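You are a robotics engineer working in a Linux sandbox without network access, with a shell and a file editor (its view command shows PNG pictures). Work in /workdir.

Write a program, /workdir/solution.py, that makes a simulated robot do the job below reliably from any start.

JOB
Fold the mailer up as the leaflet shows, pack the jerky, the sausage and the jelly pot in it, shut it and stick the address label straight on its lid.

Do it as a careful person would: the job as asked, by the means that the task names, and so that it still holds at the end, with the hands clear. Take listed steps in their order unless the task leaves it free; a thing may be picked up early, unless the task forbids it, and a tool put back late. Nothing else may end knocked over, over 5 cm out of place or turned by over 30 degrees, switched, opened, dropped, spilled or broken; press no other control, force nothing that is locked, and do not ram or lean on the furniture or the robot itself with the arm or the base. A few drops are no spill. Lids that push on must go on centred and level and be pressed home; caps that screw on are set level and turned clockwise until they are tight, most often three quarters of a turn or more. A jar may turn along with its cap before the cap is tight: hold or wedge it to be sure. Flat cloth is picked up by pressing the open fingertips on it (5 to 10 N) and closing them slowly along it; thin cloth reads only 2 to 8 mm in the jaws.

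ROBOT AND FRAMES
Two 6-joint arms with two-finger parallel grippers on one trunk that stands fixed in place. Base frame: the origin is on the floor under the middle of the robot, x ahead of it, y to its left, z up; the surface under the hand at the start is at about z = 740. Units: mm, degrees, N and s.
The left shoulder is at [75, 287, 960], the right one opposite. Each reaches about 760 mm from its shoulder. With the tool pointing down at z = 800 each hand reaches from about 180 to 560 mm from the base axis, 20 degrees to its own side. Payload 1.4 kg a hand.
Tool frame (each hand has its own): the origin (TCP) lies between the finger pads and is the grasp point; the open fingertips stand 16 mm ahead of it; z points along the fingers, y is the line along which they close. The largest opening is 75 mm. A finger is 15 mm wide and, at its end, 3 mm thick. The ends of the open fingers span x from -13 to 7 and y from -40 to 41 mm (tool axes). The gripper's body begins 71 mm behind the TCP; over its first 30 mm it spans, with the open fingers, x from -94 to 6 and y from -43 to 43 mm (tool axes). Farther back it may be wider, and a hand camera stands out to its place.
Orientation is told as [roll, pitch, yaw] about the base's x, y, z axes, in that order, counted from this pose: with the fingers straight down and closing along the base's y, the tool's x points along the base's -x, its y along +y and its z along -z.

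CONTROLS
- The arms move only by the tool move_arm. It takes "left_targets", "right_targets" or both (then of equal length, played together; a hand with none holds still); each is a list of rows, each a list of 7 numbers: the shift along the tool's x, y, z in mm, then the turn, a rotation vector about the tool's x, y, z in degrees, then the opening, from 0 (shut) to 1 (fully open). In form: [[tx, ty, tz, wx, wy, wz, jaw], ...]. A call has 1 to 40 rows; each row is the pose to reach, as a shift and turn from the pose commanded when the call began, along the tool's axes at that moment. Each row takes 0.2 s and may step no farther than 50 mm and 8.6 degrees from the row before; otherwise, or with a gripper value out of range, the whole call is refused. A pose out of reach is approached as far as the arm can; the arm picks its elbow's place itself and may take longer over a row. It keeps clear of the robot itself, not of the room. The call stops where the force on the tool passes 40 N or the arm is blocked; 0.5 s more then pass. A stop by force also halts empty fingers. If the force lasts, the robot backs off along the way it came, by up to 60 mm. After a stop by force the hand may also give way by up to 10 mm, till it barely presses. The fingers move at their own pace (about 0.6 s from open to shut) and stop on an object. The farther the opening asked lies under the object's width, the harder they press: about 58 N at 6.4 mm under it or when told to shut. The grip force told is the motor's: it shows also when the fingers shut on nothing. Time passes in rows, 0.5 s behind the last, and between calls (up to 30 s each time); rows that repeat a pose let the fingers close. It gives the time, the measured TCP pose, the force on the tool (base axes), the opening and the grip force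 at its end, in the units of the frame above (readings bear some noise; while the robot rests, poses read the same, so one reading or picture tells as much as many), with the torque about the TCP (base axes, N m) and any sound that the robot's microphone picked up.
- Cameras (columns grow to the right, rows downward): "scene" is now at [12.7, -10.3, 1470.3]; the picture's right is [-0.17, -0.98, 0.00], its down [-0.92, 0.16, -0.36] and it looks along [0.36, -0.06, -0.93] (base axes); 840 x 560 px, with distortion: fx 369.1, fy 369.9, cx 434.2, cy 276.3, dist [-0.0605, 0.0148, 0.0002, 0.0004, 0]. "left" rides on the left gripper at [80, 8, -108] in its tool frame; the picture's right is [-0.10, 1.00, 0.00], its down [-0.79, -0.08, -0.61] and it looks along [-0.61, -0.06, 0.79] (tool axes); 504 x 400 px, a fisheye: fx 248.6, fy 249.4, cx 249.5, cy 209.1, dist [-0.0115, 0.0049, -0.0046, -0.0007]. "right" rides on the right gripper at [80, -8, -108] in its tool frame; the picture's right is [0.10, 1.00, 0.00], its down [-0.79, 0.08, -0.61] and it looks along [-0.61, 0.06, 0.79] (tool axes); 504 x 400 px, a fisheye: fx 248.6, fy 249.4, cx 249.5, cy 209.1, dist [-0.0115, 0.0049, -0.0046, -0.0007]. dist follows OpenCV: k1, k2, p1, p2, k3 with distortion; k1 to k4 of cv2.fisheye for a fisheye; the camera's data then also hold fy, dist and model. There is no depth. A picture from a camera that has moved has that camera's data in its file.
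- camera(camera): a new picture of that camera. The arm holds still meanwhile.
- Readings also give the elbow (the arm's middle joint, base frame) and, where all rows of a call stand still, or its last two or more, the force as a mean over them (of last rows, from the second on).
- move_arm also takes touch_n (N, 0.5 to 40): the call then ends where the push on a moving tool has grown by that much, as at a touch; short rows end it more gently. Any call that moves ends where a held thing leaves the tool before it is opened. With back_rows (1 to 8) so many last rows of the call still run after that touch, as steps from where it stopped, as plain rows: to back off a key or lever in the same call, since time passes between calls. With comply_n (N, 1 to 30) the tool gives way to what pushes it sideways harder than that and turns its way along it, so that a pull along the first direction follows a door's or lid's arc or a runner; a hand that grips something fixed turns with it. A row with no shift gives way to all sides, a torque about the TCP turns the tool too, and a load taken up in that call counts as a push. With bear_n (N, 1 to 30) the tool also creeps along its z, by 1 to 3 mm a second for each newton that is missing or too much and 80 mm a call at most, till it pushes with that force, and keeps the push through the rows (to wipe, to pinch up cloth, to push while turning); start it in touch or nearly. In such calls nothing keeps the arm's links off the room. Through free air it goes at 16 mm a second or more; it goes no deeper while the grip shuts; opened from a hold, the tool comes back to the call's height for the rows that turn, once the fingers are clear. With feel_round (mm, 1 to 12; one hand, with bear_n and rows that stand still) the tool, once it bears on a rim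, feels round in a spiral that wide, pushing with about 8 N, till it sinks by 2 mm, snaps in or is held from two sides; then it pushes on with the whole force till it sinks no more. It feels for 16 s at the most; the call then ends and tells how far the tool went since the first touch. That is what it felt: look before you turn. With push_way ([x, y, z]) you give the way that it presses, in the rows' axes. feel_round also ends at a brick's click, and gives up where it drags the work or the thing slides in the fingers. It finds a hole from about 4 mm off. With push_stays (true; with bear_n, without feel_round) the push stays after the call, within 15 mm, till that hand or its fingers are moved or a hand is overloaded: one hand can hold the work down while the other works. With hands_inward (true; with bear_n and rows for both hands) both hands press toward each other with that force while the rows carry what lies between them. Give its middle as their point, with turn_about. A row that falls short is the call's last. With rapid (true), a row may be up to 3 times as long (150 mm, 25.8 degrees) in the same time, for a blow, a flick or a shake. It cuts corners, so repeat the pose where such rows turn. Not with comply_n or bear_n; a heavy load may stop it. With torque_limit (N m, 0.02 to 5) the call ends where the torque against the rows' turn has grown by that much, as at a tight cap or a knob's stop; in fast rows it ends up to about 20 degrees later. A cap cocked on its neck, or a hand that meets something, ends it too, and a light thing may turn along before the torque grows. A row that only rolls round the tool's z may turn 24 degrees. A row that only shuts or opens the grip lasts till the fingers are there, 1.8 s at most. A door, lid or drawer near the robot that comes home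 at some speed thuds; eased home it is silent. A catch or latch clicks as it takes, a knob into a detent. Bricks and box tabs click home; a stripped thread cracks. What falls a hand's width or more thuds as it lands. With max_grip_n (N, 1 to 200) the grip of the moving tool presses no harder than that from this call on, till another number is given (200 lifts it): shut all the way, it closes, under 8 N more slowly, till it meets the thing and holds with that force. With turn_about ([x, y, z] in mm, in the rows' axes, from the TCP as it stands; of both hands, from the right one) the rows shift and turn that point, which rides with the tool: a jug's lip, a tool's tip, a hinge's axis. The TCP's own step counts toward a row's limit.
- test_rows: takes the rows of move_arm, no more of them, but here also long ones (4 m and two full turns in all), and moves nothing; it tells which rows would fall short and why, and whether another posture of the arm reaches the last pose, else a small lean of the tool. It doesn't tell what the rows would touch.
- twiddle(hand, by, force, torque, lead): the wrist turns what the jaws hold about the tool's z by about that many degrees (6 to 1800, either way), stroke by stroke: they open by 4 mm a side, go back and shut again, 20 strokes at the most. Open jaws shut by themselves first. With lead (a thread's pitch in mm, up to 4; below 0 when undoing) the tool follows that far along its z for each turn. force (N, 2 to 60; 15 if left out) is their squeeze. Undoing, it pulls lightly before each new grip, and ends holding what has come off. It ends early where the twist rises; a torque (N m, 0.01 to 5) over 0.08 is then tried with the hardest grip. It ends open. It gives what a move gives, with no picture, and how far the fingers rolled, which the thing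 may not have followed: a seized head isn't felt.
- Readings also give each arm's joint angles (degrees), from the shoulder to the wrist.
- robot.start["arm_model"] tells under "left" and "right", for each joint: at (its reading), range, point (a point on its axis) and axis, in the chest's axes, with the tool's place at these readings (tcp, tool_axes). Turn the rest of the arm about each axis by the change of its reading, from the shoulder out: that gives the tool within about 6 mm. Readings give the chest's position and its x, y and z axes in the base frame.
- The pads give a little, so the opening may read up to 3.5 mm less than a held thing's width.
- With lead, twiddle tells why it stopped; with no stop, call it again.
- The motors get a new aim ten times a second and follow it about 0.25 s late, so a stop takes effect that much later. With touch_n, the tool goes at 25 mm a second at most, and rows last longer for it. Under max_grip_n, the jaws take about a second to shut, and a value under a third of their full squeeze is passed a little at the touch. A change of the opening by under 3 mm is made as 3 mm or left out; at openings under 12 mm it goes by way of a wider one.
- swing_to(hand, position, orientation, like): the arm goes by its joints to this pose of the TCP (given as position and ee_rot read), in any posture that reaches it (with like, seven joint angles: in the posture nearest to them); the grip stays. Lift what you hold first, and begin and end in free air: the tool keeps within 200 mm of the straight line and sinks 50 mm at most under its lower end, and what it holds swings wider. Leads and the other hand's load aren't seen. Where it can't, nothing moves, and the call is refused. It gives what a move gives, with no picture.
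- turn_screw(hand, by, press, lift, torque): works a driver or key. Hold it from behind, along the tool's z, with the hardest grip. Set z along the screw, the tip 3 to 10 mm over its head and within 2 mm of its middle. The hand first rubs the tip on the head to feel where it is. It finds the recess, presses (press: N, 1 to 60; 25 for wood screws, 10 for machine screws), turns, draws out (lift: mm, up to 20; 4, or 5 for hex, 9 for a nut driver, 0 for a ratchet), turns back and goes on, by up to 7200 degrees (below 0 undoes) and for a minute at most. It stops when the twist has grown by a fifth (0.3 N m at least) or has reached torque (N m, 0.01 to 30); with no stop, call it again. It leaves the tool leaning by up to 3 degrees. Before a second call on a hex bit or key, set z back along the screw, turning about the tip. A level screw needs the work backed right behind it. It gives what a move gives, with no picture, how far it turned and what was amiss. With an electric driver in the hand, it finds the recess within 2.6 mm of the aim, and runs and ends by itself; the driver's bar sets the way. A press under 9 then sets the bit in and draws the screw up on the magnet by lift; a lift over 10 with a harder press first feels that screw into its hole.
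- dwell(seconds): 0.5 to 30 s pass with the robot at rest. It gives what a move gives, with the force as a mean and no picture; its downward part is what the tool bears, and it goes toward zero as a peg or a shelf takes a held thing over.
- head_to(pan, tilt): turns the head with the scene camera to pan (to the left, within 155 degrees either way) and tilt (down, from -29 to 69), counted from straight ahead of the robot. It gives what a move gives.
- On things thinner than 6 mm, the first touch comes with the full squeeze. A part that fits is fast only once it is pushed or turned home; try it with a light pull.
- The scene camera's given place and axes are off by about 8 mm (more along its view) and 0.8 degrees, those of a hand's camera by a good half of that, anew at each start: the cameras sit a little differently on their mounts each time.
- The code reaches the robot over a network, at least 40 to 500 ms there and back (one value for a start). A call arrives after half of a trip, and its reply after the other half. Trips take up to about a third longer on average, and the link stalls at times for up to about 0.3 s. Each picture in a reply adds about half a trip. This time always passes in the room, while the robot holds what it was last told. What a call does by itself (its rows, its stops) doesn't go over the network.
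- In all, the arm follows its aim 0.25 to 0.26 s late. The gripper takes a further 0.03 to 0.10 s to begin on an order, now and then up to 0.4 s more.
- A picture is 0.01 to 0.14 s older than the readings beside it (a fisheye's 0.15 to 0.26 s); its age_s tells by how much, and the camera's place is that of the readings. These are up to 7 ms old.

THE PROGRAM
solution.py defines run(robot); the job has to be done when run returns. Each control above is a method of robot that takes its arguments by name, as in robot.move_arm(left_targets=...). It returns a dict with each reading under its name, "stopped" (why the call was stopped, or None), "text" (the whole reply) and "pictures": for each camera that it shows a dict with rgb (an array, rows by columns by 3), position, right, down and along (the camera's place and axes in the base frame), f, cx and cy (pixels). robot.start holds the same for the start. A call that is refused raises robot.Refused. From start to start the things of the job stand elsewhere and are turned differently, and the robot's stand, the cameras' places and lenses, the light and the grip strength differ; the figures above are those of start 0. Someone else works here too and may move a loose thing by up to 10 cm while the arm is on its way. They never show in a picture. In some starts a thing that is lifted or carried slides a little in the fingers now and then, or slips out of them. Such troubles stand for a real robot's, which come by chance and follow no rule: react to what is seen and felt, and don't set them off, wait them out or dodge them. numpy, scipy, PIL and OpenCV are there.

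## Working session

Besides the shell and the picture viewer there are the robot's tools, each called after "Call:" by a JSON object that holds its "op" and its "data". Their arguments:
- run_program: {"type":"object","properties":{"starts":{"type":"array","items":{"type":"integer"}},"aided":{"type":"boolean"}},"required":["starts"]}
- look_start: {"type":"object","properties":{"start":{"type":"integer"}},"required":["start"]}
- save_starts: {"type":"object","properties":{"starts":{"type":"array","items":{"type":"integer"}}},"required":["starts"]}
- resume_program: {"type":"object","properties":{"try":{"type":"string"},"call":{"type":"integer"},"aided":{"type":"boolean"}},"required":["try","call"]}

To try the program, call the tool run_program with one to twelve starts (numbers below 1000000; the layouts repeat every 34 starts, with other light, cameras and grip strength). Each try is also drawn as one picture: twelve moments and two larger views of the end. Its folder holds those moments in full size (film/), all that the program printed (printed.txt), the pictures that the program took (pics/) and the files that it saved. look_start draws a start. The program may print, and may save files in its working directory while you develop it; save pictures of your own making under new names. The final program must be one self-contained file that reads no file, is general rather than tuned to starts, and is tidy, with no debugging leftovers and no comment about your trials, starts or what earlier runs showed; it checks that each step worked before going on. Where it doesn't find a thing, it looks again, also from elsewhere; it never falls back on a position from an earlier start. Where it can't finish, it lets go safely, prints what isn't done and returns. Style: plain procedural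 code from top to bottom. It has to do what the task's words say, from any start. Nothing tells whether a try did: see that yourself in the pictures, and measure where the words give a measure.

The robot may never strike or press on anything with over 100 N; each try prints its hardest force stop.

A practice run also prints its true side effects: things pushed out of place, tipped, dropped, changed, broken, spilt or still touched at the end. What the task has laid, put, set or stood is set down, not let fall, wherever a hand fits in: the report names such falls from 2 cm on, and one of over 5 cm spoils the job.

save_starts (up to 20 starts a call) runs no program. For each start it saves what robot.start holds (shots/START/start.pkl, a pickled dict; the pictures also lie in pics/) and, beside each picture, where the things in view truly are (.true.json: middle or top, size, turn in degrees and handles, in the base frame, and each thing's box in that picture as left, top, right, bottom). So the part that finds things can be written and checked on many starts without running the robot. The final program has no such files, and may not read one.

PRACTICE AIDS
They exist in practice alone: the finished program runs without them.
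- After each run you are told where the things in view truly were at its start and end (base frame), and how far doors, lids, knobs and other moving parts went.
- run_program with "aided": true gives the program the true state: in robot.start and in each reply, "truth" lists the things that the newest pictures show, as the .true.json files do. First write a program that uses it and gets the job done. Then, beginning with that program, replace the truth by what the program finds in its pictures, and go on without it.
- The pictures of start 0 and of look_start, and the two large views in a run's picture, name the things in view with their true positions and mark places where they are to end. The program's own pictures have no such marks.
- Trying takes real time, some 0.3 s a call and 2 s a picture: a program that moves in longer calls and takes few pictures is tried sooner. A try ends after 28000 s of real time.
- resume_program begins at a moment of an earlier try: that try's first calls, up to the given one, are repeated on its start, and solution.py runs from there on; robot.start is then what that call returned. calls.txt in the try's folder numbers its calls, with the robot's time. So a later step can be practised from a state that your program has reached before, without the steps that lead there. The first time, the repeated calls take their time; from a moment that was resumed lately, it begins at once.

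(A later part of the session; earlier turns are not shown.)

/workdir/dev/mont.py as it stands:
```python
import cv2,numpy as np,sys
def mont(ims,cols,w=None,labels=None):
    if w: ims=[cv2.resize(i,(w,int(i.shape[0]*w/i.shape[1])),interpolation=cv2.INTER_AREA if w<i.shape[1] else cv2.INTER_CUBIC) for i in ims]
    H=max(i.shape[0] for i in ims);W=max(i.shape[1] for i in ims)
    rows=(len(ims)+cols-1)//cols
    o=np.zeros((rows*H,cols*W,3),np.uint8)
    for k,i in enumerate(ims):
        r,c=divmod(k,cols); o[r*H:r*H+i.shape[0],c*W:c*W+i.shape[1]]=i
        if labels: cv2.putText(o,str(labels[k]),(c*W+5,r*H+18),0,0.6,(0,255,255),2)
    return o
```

View /workdir/dev/m0.png

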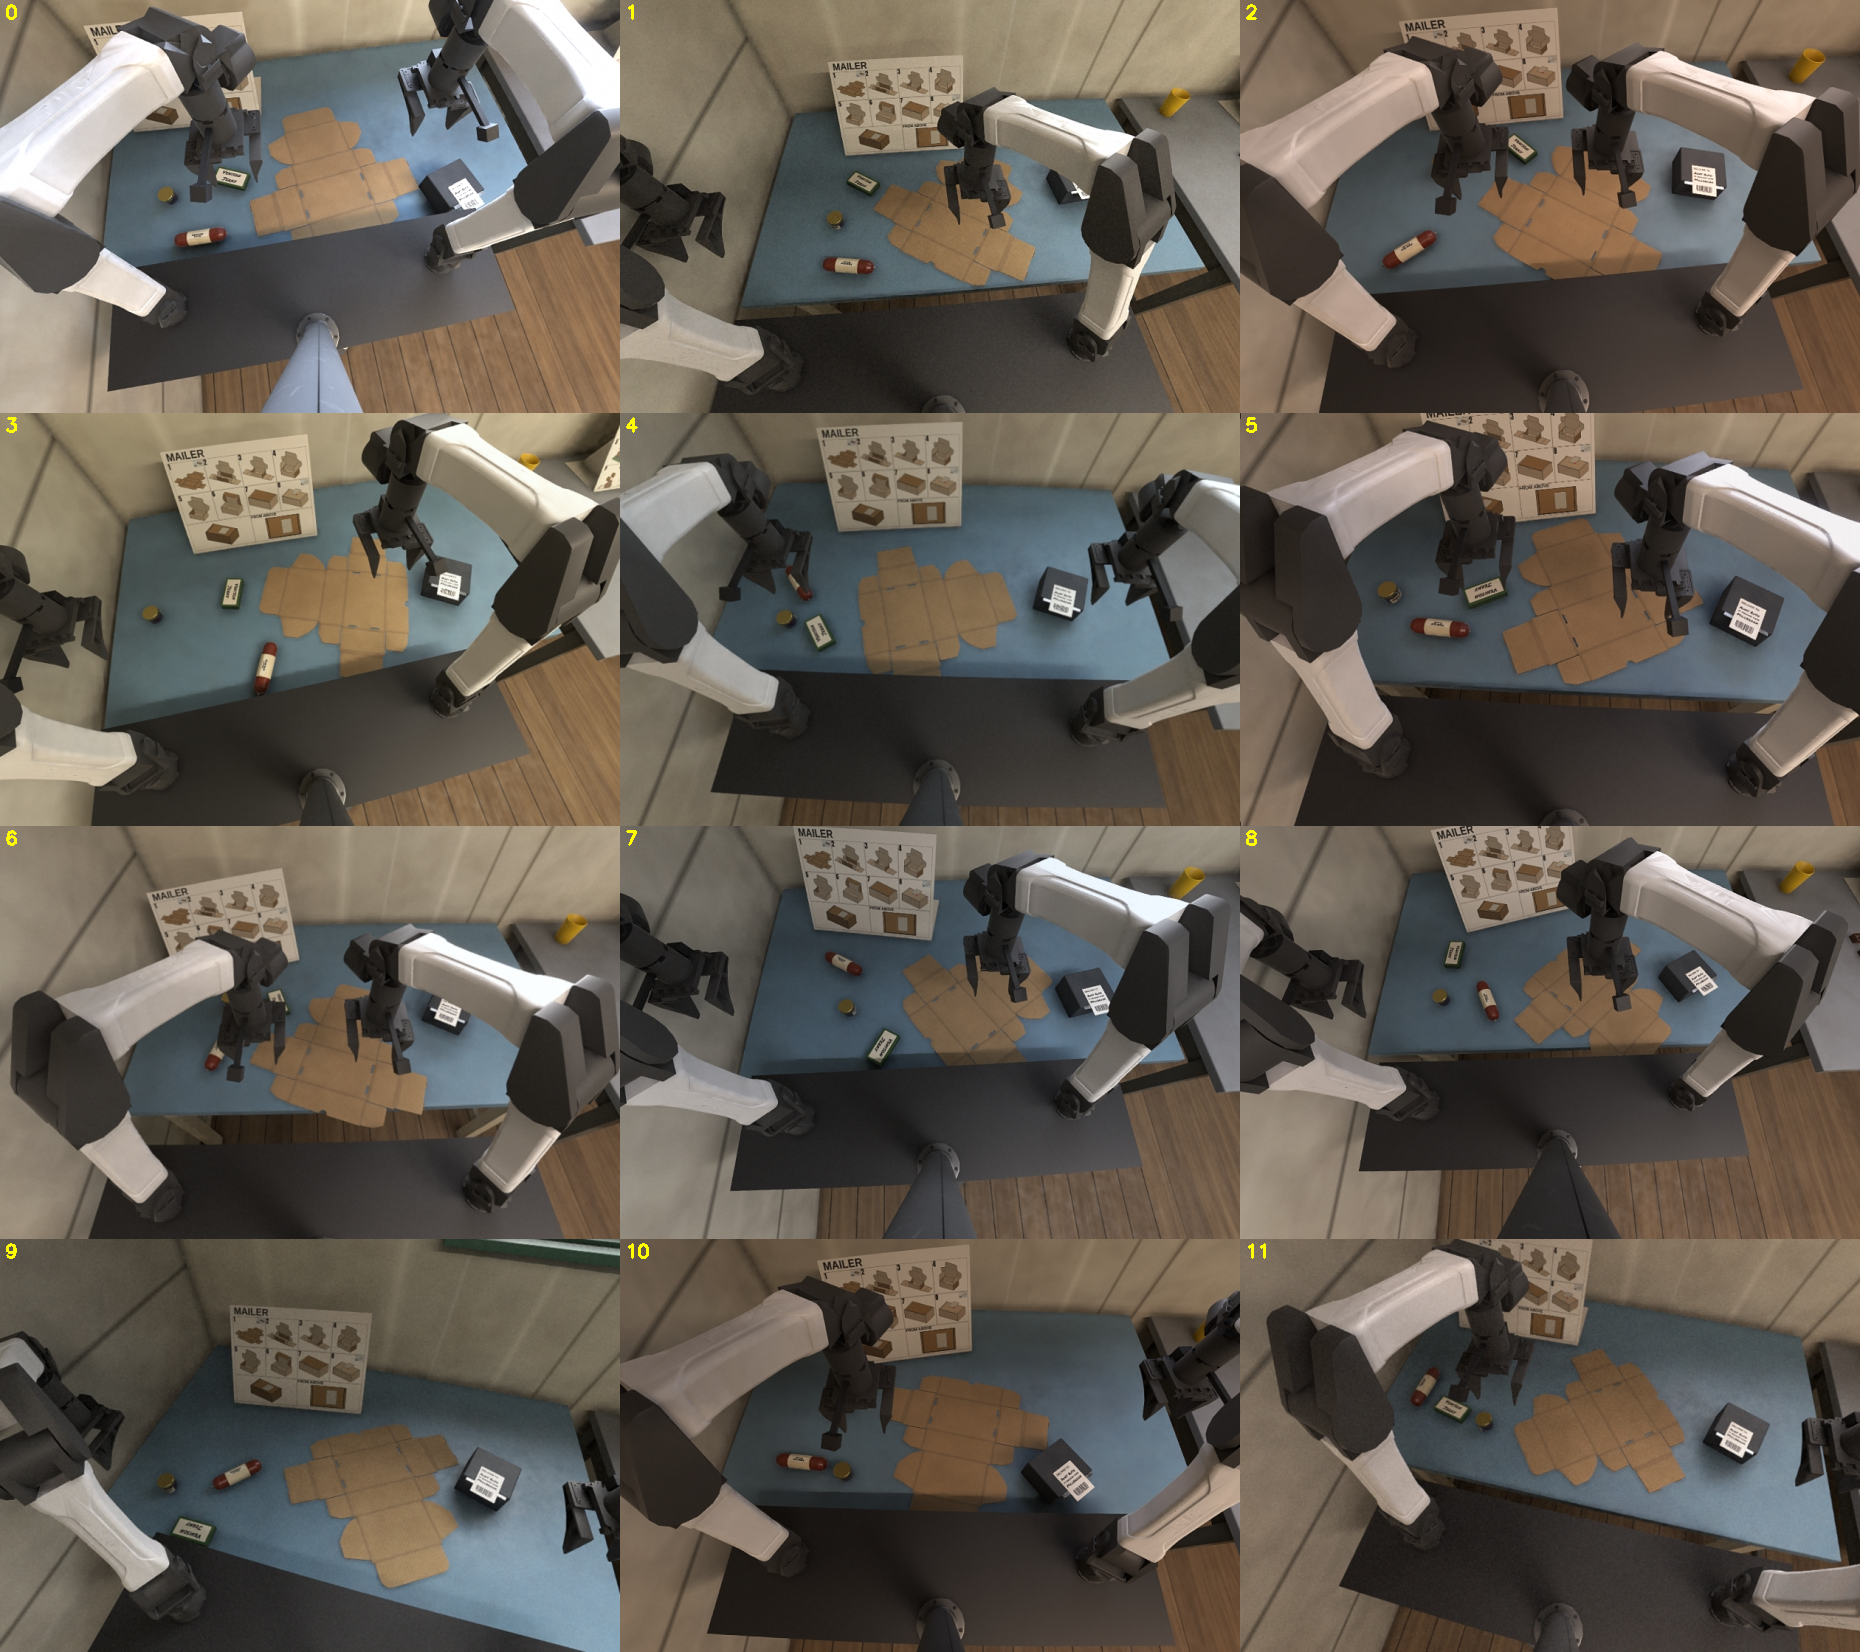

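View /workdir/dev/m12.png

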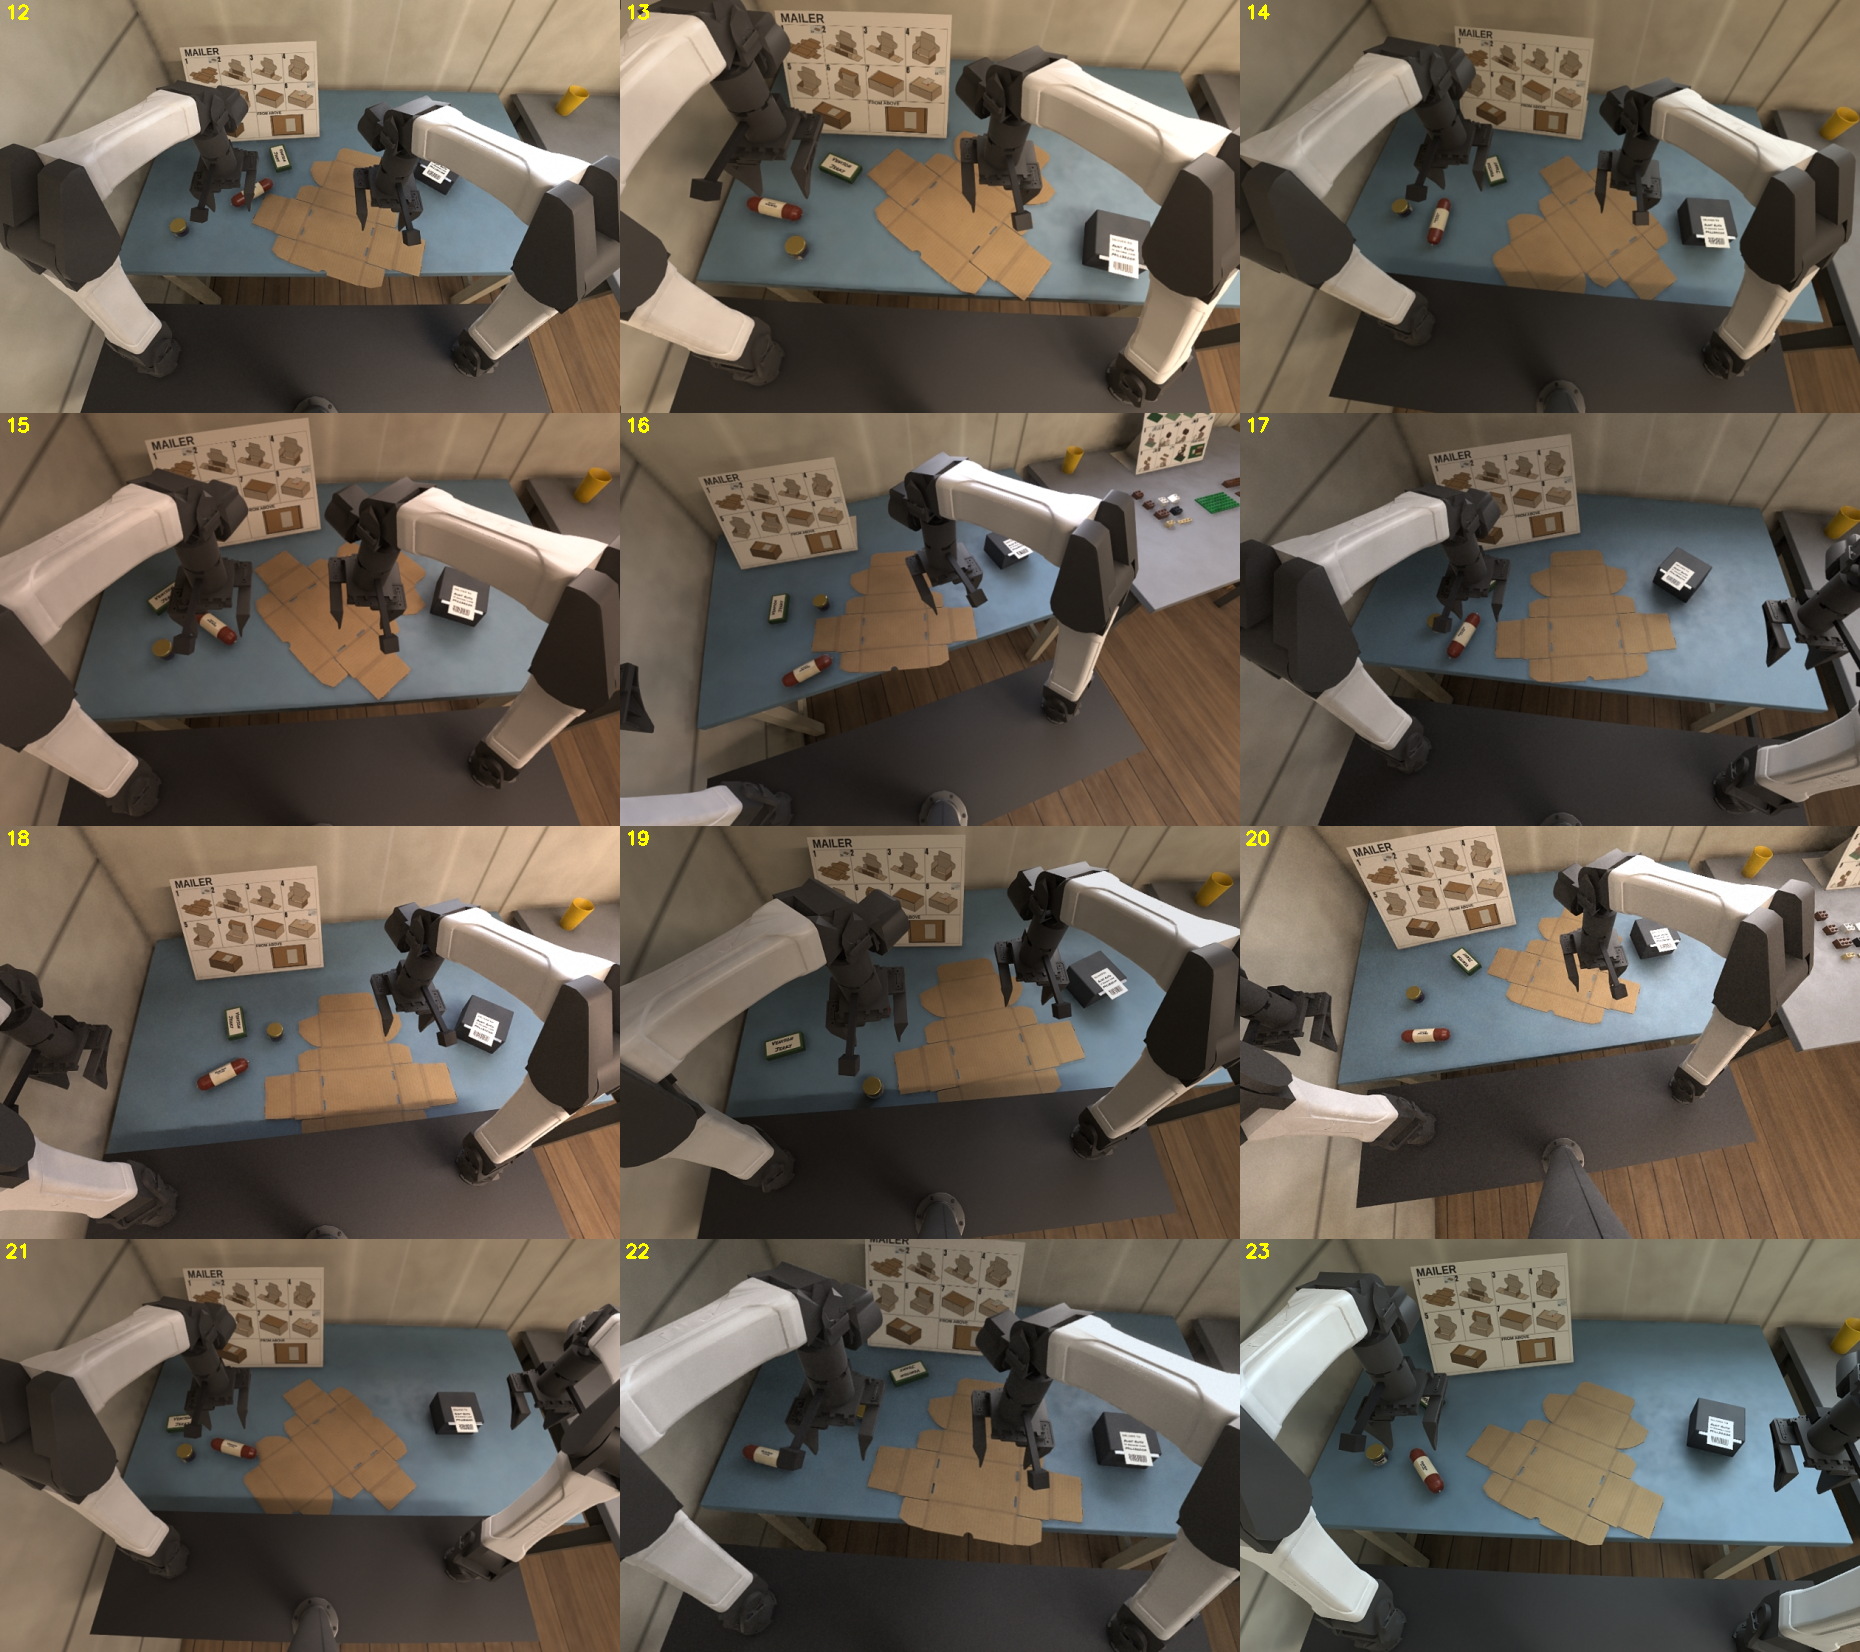

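View /workdir/dev/m24.png

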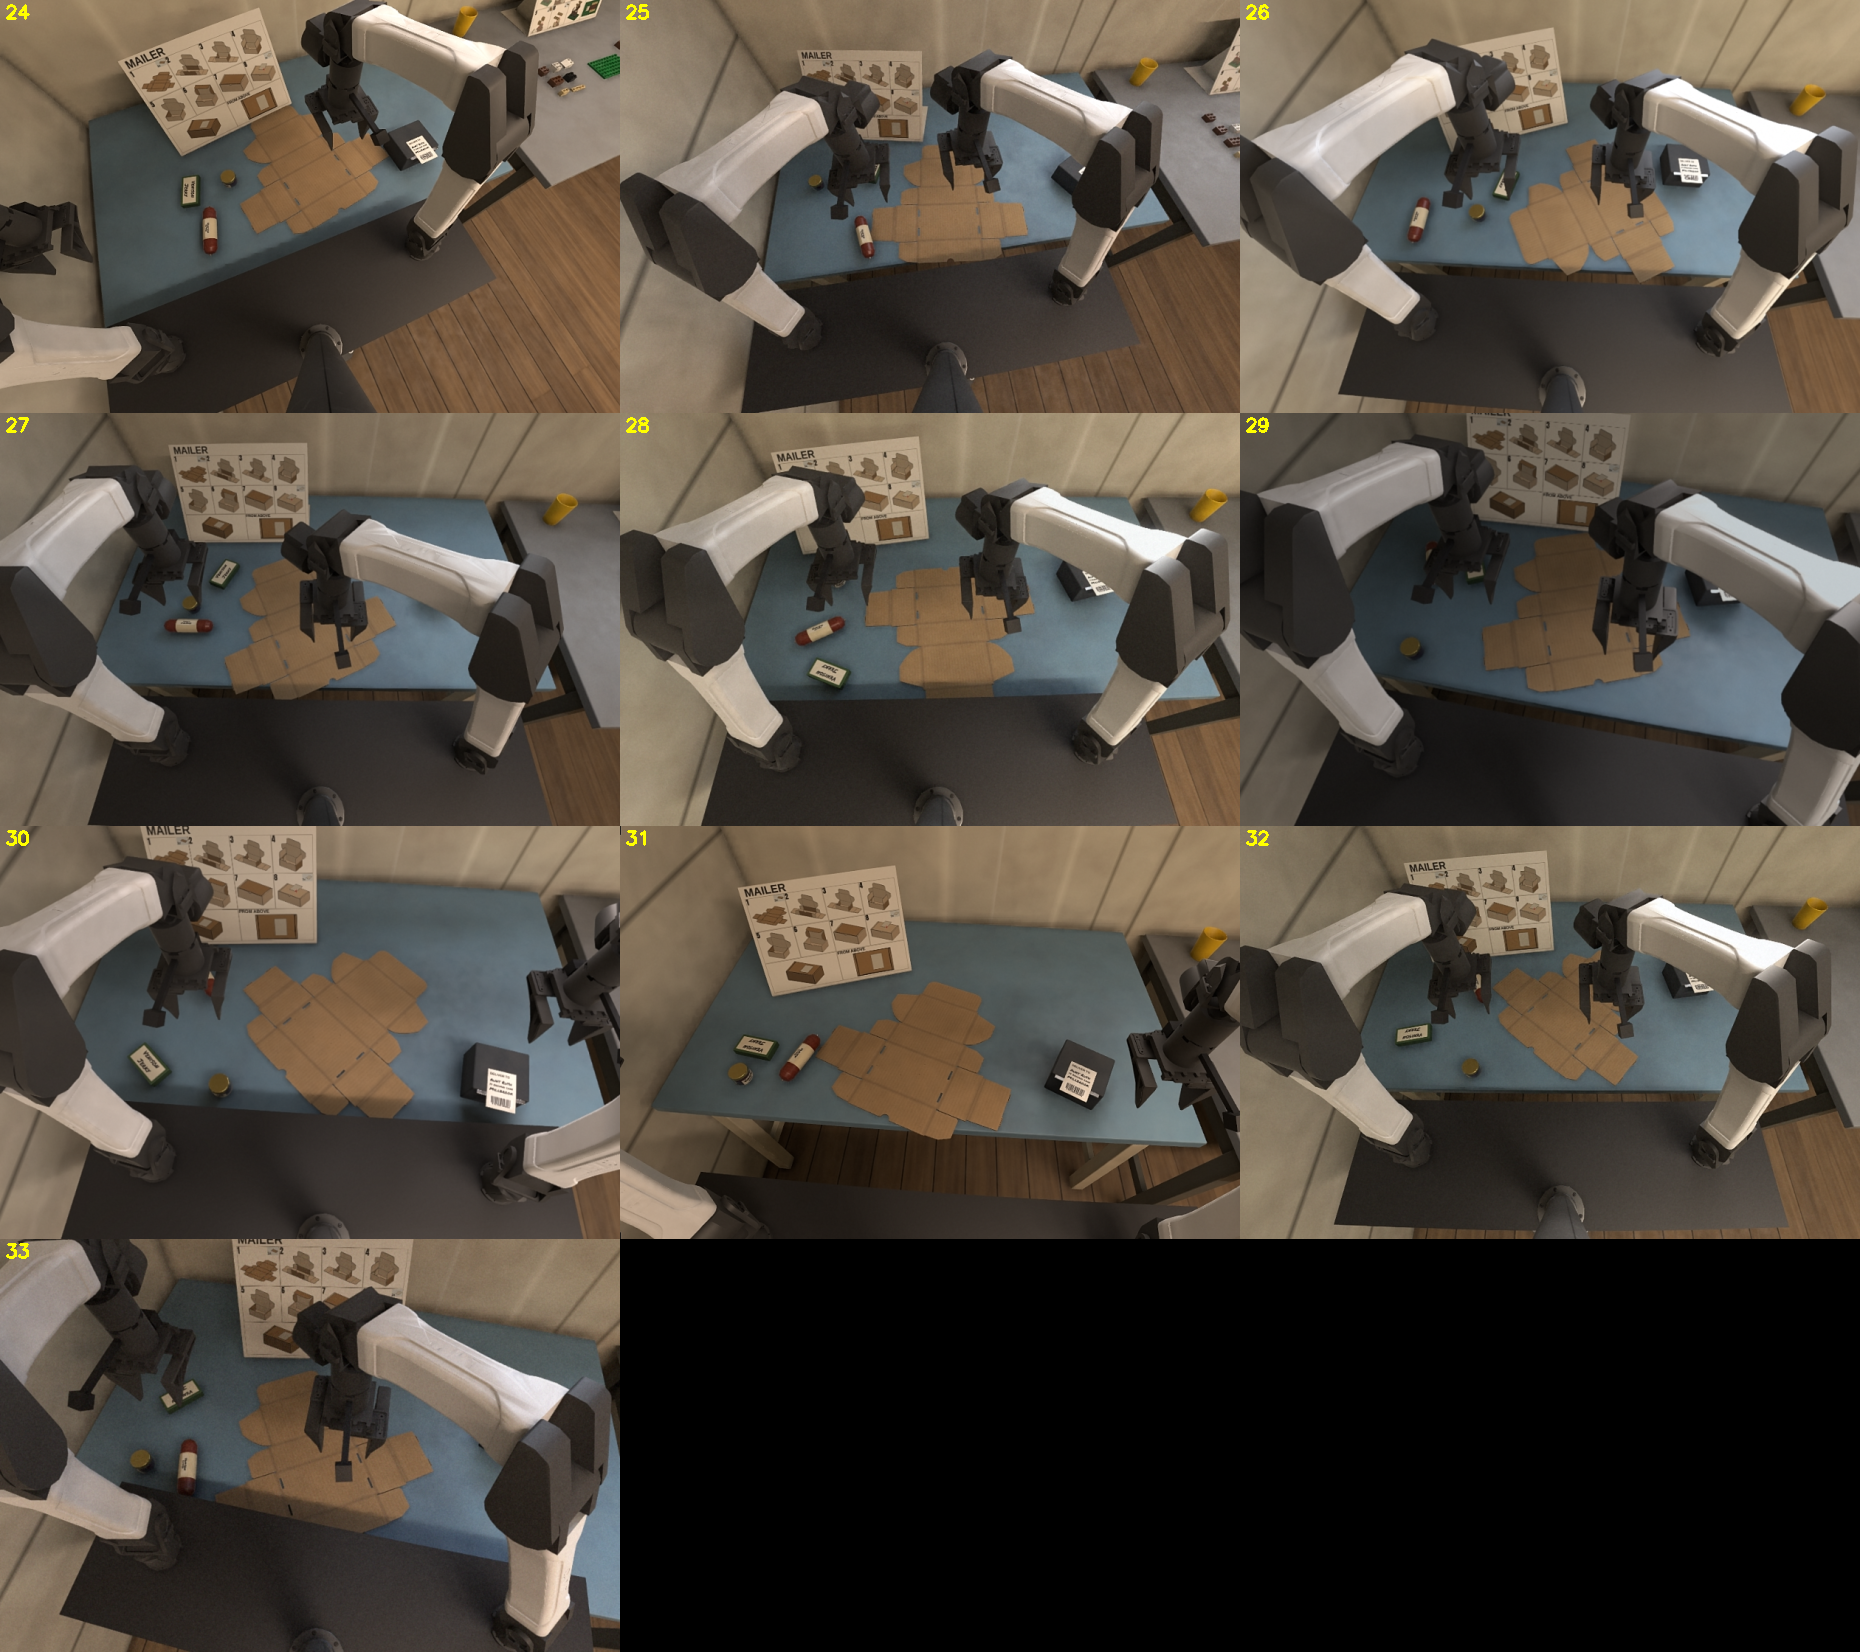

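```bash
cd /workdir; cat > solution.py <<'E'
import numpy as np, cv2, os, time
from scipy.spatial.transform import Rotation as Rot
R0=np.diag([-1.,1,-1])
def rpy2R(r): return Rot.from_euler('xyz',r,degrees=True).as_matrix()@R0
def R2rpy(R): return Rot.from_matrix(R@R0).as_euler('xyz',degrees=True)
def run(robot):
    print(os.getcwd(), os.listdir('.'), os.path.exists('/workdir/dev'))
    print([a for a in dir(robot) if not a.startswith('_')])
    s=robot.start
    print(s.get('truth'))
    r=robot.swing_to(hand='right',position=[300,-420,1000],orientation=[0,0,0])
    print(r['text'])
    r=robot.swing_to(hand='left',position=[300,420,1000],orientation=[0,0,0])
    print(r['text'])
    r=robot.camera(camera='scene')
    print(r['text']); print(r.keys()); print(r.get('truth'))
    r=robot.test_rows(left_targets=[[-300,-200,0,0,0,0,1]])
    print(r['text']);print(r.keys())
    for p,o in [([560,200,950],[0,-90,0]),([620,260,930],[0,-100,0]),([620,120,930],[0,-100,0])]:
        try:
            r=robot.swing_to(hand='left',position=p,orientation=o)
            print(r['text'])
            r=robot.camera(camera='left')
        except robot.Refused as e: print('refused',e)
    r=robot.move_arm(left_targets=[[0,0,-20,0,0,0,1],[0,0,-40,0,0,0,0]])
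    print(r['text']);print(r.keys(), r['pictures'].keys())
E
```

```text
(no output)
```

Call:
{"op": "run_program", "data": {"starts": [4], "aided": true}}

```text
start 4: the program ran to its end; ended at 8 s after 11 calls; force stops 0; side effects: none; picture: runs/004_start4/film.png
truly, at the start (base frame, mm): mailer middle [367.0, 103.0, 741.0], turned -165.0 degrees; jerky middle [301.0, 339.0, 750.0], turned 35.0 degrees; mailer inside top [368.0, 99.0, 743.0], turned -165.0 degrees; sausage middle [457.0, 437.0, 758.0], turned 39.0 degrees; jelly pot middle [333.0, 439.0, 759.0], turned 72.0 degrees; address label middle [386.0, -324.0, 815.0], turned -109.0 degrees; label feeder middle [425.0, -337.0, 777.0], turned -109.0 degrees; mailer front wall middle [343.0, 195.0, 741.0], turned to 0.0 degrees (shut 90.0, open 0.0); mailer left front ear middle [465.0, 226.0, 741.0], turned to -0.0 degrees (shut 90.0, open 0.0); mailer right front ear middle [223.0, 163.0, 741.0], turned to -0.0 degrees (shut 90.0, open 0.0); mailer tuck flap middle [438.0, -169.0, 741.0], turned to -0.0 degrees (shut 90.0, open 0.0); mailer right lid wing middle [304.0, -111.0, 741.0], turned to 0.0 degrees (shut 90.0, open 0.0); mailer left outer wall middle [499.0, 137.0, 741.0], turned to 0.0 degrees (shut 90.0, open 0.0); mailer right outer wall middle [236.0, 69.0, 741.0], turned to -0.0 degrees (shut 90.0, open 0.0); mailer left wall top middle [535.0, 146.0, 741.0], turned to 0.0 degrees (shut 90.0, open 0.0); mailer right wall top middle [200.0, 59.0, 741.0], turned to -0.0 degrees (shut 90.0, open 0.0)
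truly, at the end (base frame, mm): mailer middle [367.0, 103.0, 741.0], turned -165.0 degrees; jerky middle [301.0, 339.0, 750.0], turned 35.0 degrees; mailer inside top [368.0, 99.0, 743.0], turned -165.0 degrees; sausage middle [457.0, 437.0, 758.0], turned 39.0 degrees; jelly pot middle [333.0, 439.0, 759.0], turned 72.0 degrees; address label middle [386.0, -324.0, 815.0], turned -109.0 degrees; mailer left inner wall middle [571.0, 156.0, 741.0], turned to 0.0 degrees (shut 90.0, open 0.0); mailer left wall top middle [535.0, 146.0, 741.0], turned to 0.0 degrees (shut 90.0, open 0.0); mailer left outer wall middle [499.0, 137.0, 741.0], turned to 0.0 degrees (shut 90.0, open 0.0); mailer left back ear middle [512.0, 42.0, 741.0], turned to 0.0 degrees (shut 90.0, open 0.0); leaflet middle [788.0, 160.0, 873.0], turned -85.0 degrees; mailer left front ear middle [465.0, 226.0, 741.0], turned to -0.0 degrees (shut 90.0, open 0.0); mailer left lid wing middle [527.0, -53.0, 741.0], turned to 0.0 degrees (shut 90.0, open 0.0); label feeder middle [425.0, -337.0, 777.0], turned -109.0 degrees; mailer back wall middle [392.0, 10.0, 741.0], turned to -0.0 degrees (shut 90.0, open 0.0); mailer front wall middle [343.0, 195.0, 741.0], turned to 0.0 degrees (shut 90.0, open 0.0)
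truly, parts that move: mailer front wall turns from 90 (shut) to 0 (open) degrees: 0 at the start, 0 to 0 on the way, 0 at the end; mailer left front ear turns from 90 (shut) to 0 (open) degrees: -0 at the start, -0 to -0 on the way, -0 at the end; mailer right front ear turns from 90 (shut) to 0 (open) degrees: -0 at the start, -0 to -0 on the way, -0 at the end; mailer tuck flap turns from 90 (shut) to 0 (open) degrees: -0 at the start, -0 to -0 on the way, -0 at the end; mailer right lid wing turns from 90 (shut) to 0 (open) degrees: 0 at the start, 0 to 0 on the way, 0 at the end; mailer left outer wall turns from 90 (shut) to 0 (open) degrees: 0 at the start, 0 to 0 on the way, 0 at the end; mailer right outer wall turns from 90 (shut) to 0 (open) degrees: -0 at the start, -0 to -0 on the way, -0 at the end; mailer left wall top turns from 90 (shut) to 0 (open) degrees: 0 at the start, 0 to 0 on the way, 0 at the end
gripper_force: 0.1
left_joint angles: [5.9, 42.2, 0.0, 123.2, -85.3, 96.1, -1.0]
left_elbow: [255.8, 279.9, 1156.1]
right_position: [299.8, -420.2, 999.5]
right_ee_rot: [-0.3, -0.2, -0.2]
right_wrist_force: [-3.1, 1.3, -1.3]
right_moment: [-0.05, -0.03, 0.0]
right_finger_gap: 74.9
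right_gripper_force: 0.1
right_joint angles: [-22.9, 7.7, 0.0, 91.9, 80.1, 90.2, -22.7]
right_elbow: [110.8, -322.0, 1222.2]
chest position: [-0.1, -0.2, 960.0]
chest axes: [[1.0, 0.0, 0.0], [0.0, 1.0, 0.0], [0.0, 0.0, 1.0]]
head pan, tilt: [1.0, 64.7]
time: 6.4
left_position: [618.1, 115.7, 931.0]
left_ee_rot: [-178.4, -79.8, 177.8]
left_wrist_force: [-4.9, 1.2, 2.6]
left_moment: [-0.05, 0.03, -0.1]
left_finger_gap: 74.9
left_gripper_force: 0.0
left_joint angles: [25.2, 47.1, 0.0, 112.6, -80.9, 114.2, -4.4]
left_elbow: [252.8, 209.0, 1140.0]
right_position: [299.4, -421.0, 999.5]
right_ee_rot: [-0.3, -0.2, -0.3]
right_wrist_force: [-1.4, -0.1, -0.5]
right_moment: [-0.03, -0.04, -0.04]
right_finger_gap: 74.9
right_gripper_force: 0.0
right_joint angles: [-23.1, 7.7, 0.0, 91.9, 80.1, 90.2, -22.7]
right_elbow: [110.8, -322.0, 1222.2]
chest position: [-0.1, -0.2, 960.0]
chest axes: [[1.0, 0.0, 0.0], [0.0, 1.0, 0.0], [0.0, 0.0, 1.0]]
head pan, tilt: [1.0, 64.7]
time: 7.7
left_position: [580.4, 121.7, 920.4]
left_ee_rot: [179.5, -80.6, -179.4]
left_wrist_force: [4.2, -2.8, -4.0]
left_moment: [-0.02, 0.09, 0.04]
left_finger_gap: 0.0
left_gripper_force: 39.2
left_joint angles: [27.1, 44.6, 0.0, 122.2, -87.4, 116.9, -4.9]
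left_elbow: [243.1, 205.9, 1148.0]
right_position: [299.6, -420.6, 999.5]
right_ee_rot: [-0.3, -0.2, -0.2]
right_wrist_force: [-1.6, 1.1, -0.9]
right_moment: [-0.05, 0.03, -0.02]
right_finger_gap: 74.9
right_gripper_force: 0.0
right_joint angles: [-23.0, 7.7, 0.0, 91.9, 80.1, 90.2, -22.7]
right_elbow: [110.8, -322.0, 1222.2]
left joints allow a turn about the tool's z of: [70.0, -10.0]
chest position: [-0.1, -0.2, 960.0]
chest axes: [[1.0, 0.0, 0.0], [0.0, 1.0, 0.0], [0.0, 0.0, 1.0]]
head pan, tilt: [1.0, 64.7]
dict_keys(['stopped', 'text', 'time', 'left_position', 'left_ee_rot', 'left_wrist_force', 'left_moment', 'left_finger_gap', 'left_gripper_force', 'left_joint angles', 'left_elbow', 'right_position', 'right_ee_rot', 'right_wrist_force', 'right_moment', 'right_finger_gap', 'right_gripper_force', 'right_joint angles', 'right_elbow', "left joints allow a turn about the tool's z of", 'chest position', 'chest axes', 'head pan, tilt', 'truth', 'pictures']) dict_keys([])
```

```bash
cd /workdir; ls -R runs/004_start4; cat runs/004_start4/calls.txt | cut -c1-250; head -c 1500 runs/004_start4/printed.txt; grep -n -i "short\|refused\|row" runs/004_start4/printed.txt | cut -c1-500
```

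```text
runs/004_start4:
calls.txt
film
film.png
pics
printed.txt
solution.py

runs/004_start4/film:
00_0s.png
01_0s.png
02_2s.png
03_2s.png
04_2s.png
05_2s.png
06_8s.png
07_8s.png
08_8s.png
09_8s.png
10_8s.png
11_8s.png

runs/004_start4/pics:
000_left.json
000_left.png
000_right.json
000_right.png
000_scene.json
000_scene.png
003_scene.json
003_scene.png
006_left.json
006_left.png
008_left.json
008_left.png
010_left.json
010_left.png
1 0.9 s swing_to
2 1.9 s swing_to
3 2.0 s camera
4 2.2 s test_rows
5 4.0 s swing_to
6 4.1 s camera
7 5.2 s swing_to
8 5.3 s camera
9 6.4 s swing_to
10 6.5 s camera
11 7.7 s move_arm
/workdir/runs/004_start4 ['.link', 'solution.py', 'printed.txt', 'pics'] True
['Refused', 'start']
[{'name': 'mailer', 'centre': [367.0, 103.0, 741.0], 'size': [201.0, 123.0, 3.0], 'yaw': -165.0, 'tilt': 0, 'foot_top_z': [740.0, 743.0]}, {'name': 'jerky', 'centre': [301.0, 339.0, 750.0], 'size': [100.0, 52.0, 20.0], 'yaw': 35.0, 'tilt': 0, 'foot_top_z': [740.0, 760.0]}, {'name': 'mailer inside', 'top': [368.0, 99.0, 743.0], 'size': [157.0, 96.0], 'yaw': -165.0}, {'name': 'sausage', 'centre': [457.0, 437.0, 758.0], 'size': [140.0, 38.0, 36.0], 'yaw': 39.0, 'tilt': 0, 'foot_top_z': [740.0, 776.0]}, {'name': 'jelly pot', 'centre': [333.0, 439.0, 759.0], 'size': [46.0, 46.0, 38.0], 'yaw': 72.0, 'tilt': 0, 'foot_top_z': [740.0, 778.0]}, {'name': 'address label', 'centre': [386.0, -324.0, 815.0], 'size': [60.0, 84.0, 0.0], 'yaw': -109.0, 'tilt': 0, 'foot_top_z': [814.0, 816.0]}, {'name': 'label feeder', 'centre': [425.0, -337.0, 777.0], 'size': [120.0, 118.0, 75.0], 'yaw': -109.0, 'tilt': 0, 'foot_top_z': [740.0, 815.0]}, {'name': 'mailer front wall', 'centre': [343.0, 195.0, 741.0], 'moves': 'turns', 'axis': [0.97, 0.25, 0.0], 'pivot': [352.0, 162.0, 741.0], 'now': 0.0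, 'shut_open': [90.0, 0.0]}, {'name': 'mailer left front ear', 'centre': [465.0, 226.0, 741.0], 'handles': [[487.0, 227.0, 741.0]], 'moves': 'turns', 'axis': [0.25, -0.97, 0.0], 'pivot': [437.0, 221.0, 741.0], 'now': -0.0, 'shut_open': [90.0, 0.0]}, {'name': 'mailer right front ear', 'centre': [223.0, 163.0, 741.0], 2:['Refused', 'start']
47:left hand would fall short: row 1 (row 1: joint 4 at its end (1 is at the shoulder); short by 224.0 mm and 0.0 degrees; no clear posture reaches the last pose from here)
48:dict_keys(['stopped', 'text', 'left hand would fall short', 'truth', 'pictures'])
```

View /workdir/runs/004_start4/film.png

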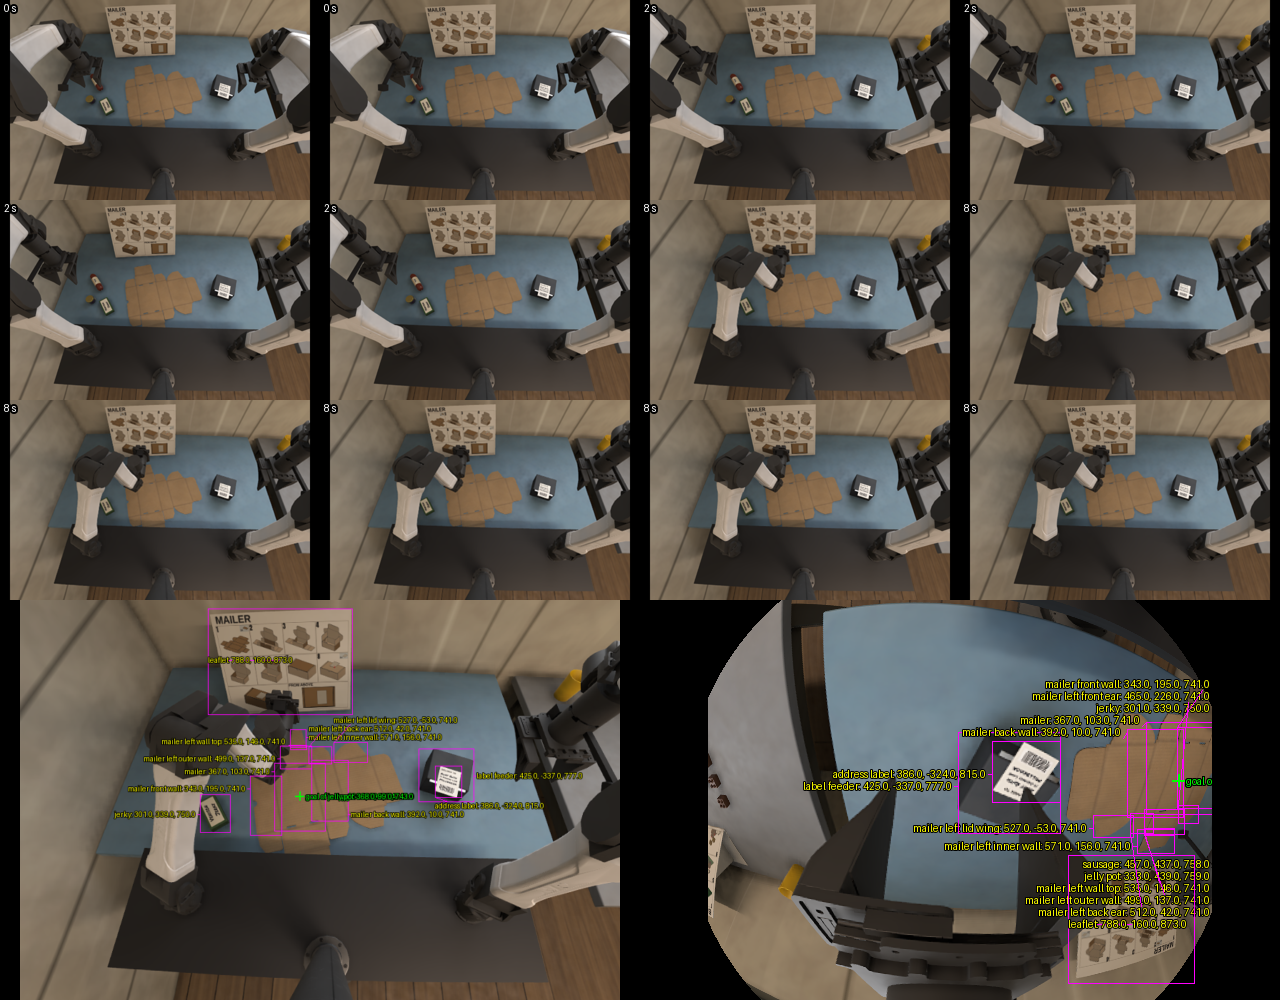

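```bash
cd /workdir; python3 -c "
import sys;sys.path.insert(0,'dev')
from mont import *
cv2.imwrite('dev/a.png',mont([cv2.imread(f'runs/004_start4/pics/{i}_left.png')[::-1,::-1].copy() for i in ['006','008','010']],2,900))
"
```

```text
(no output)
```

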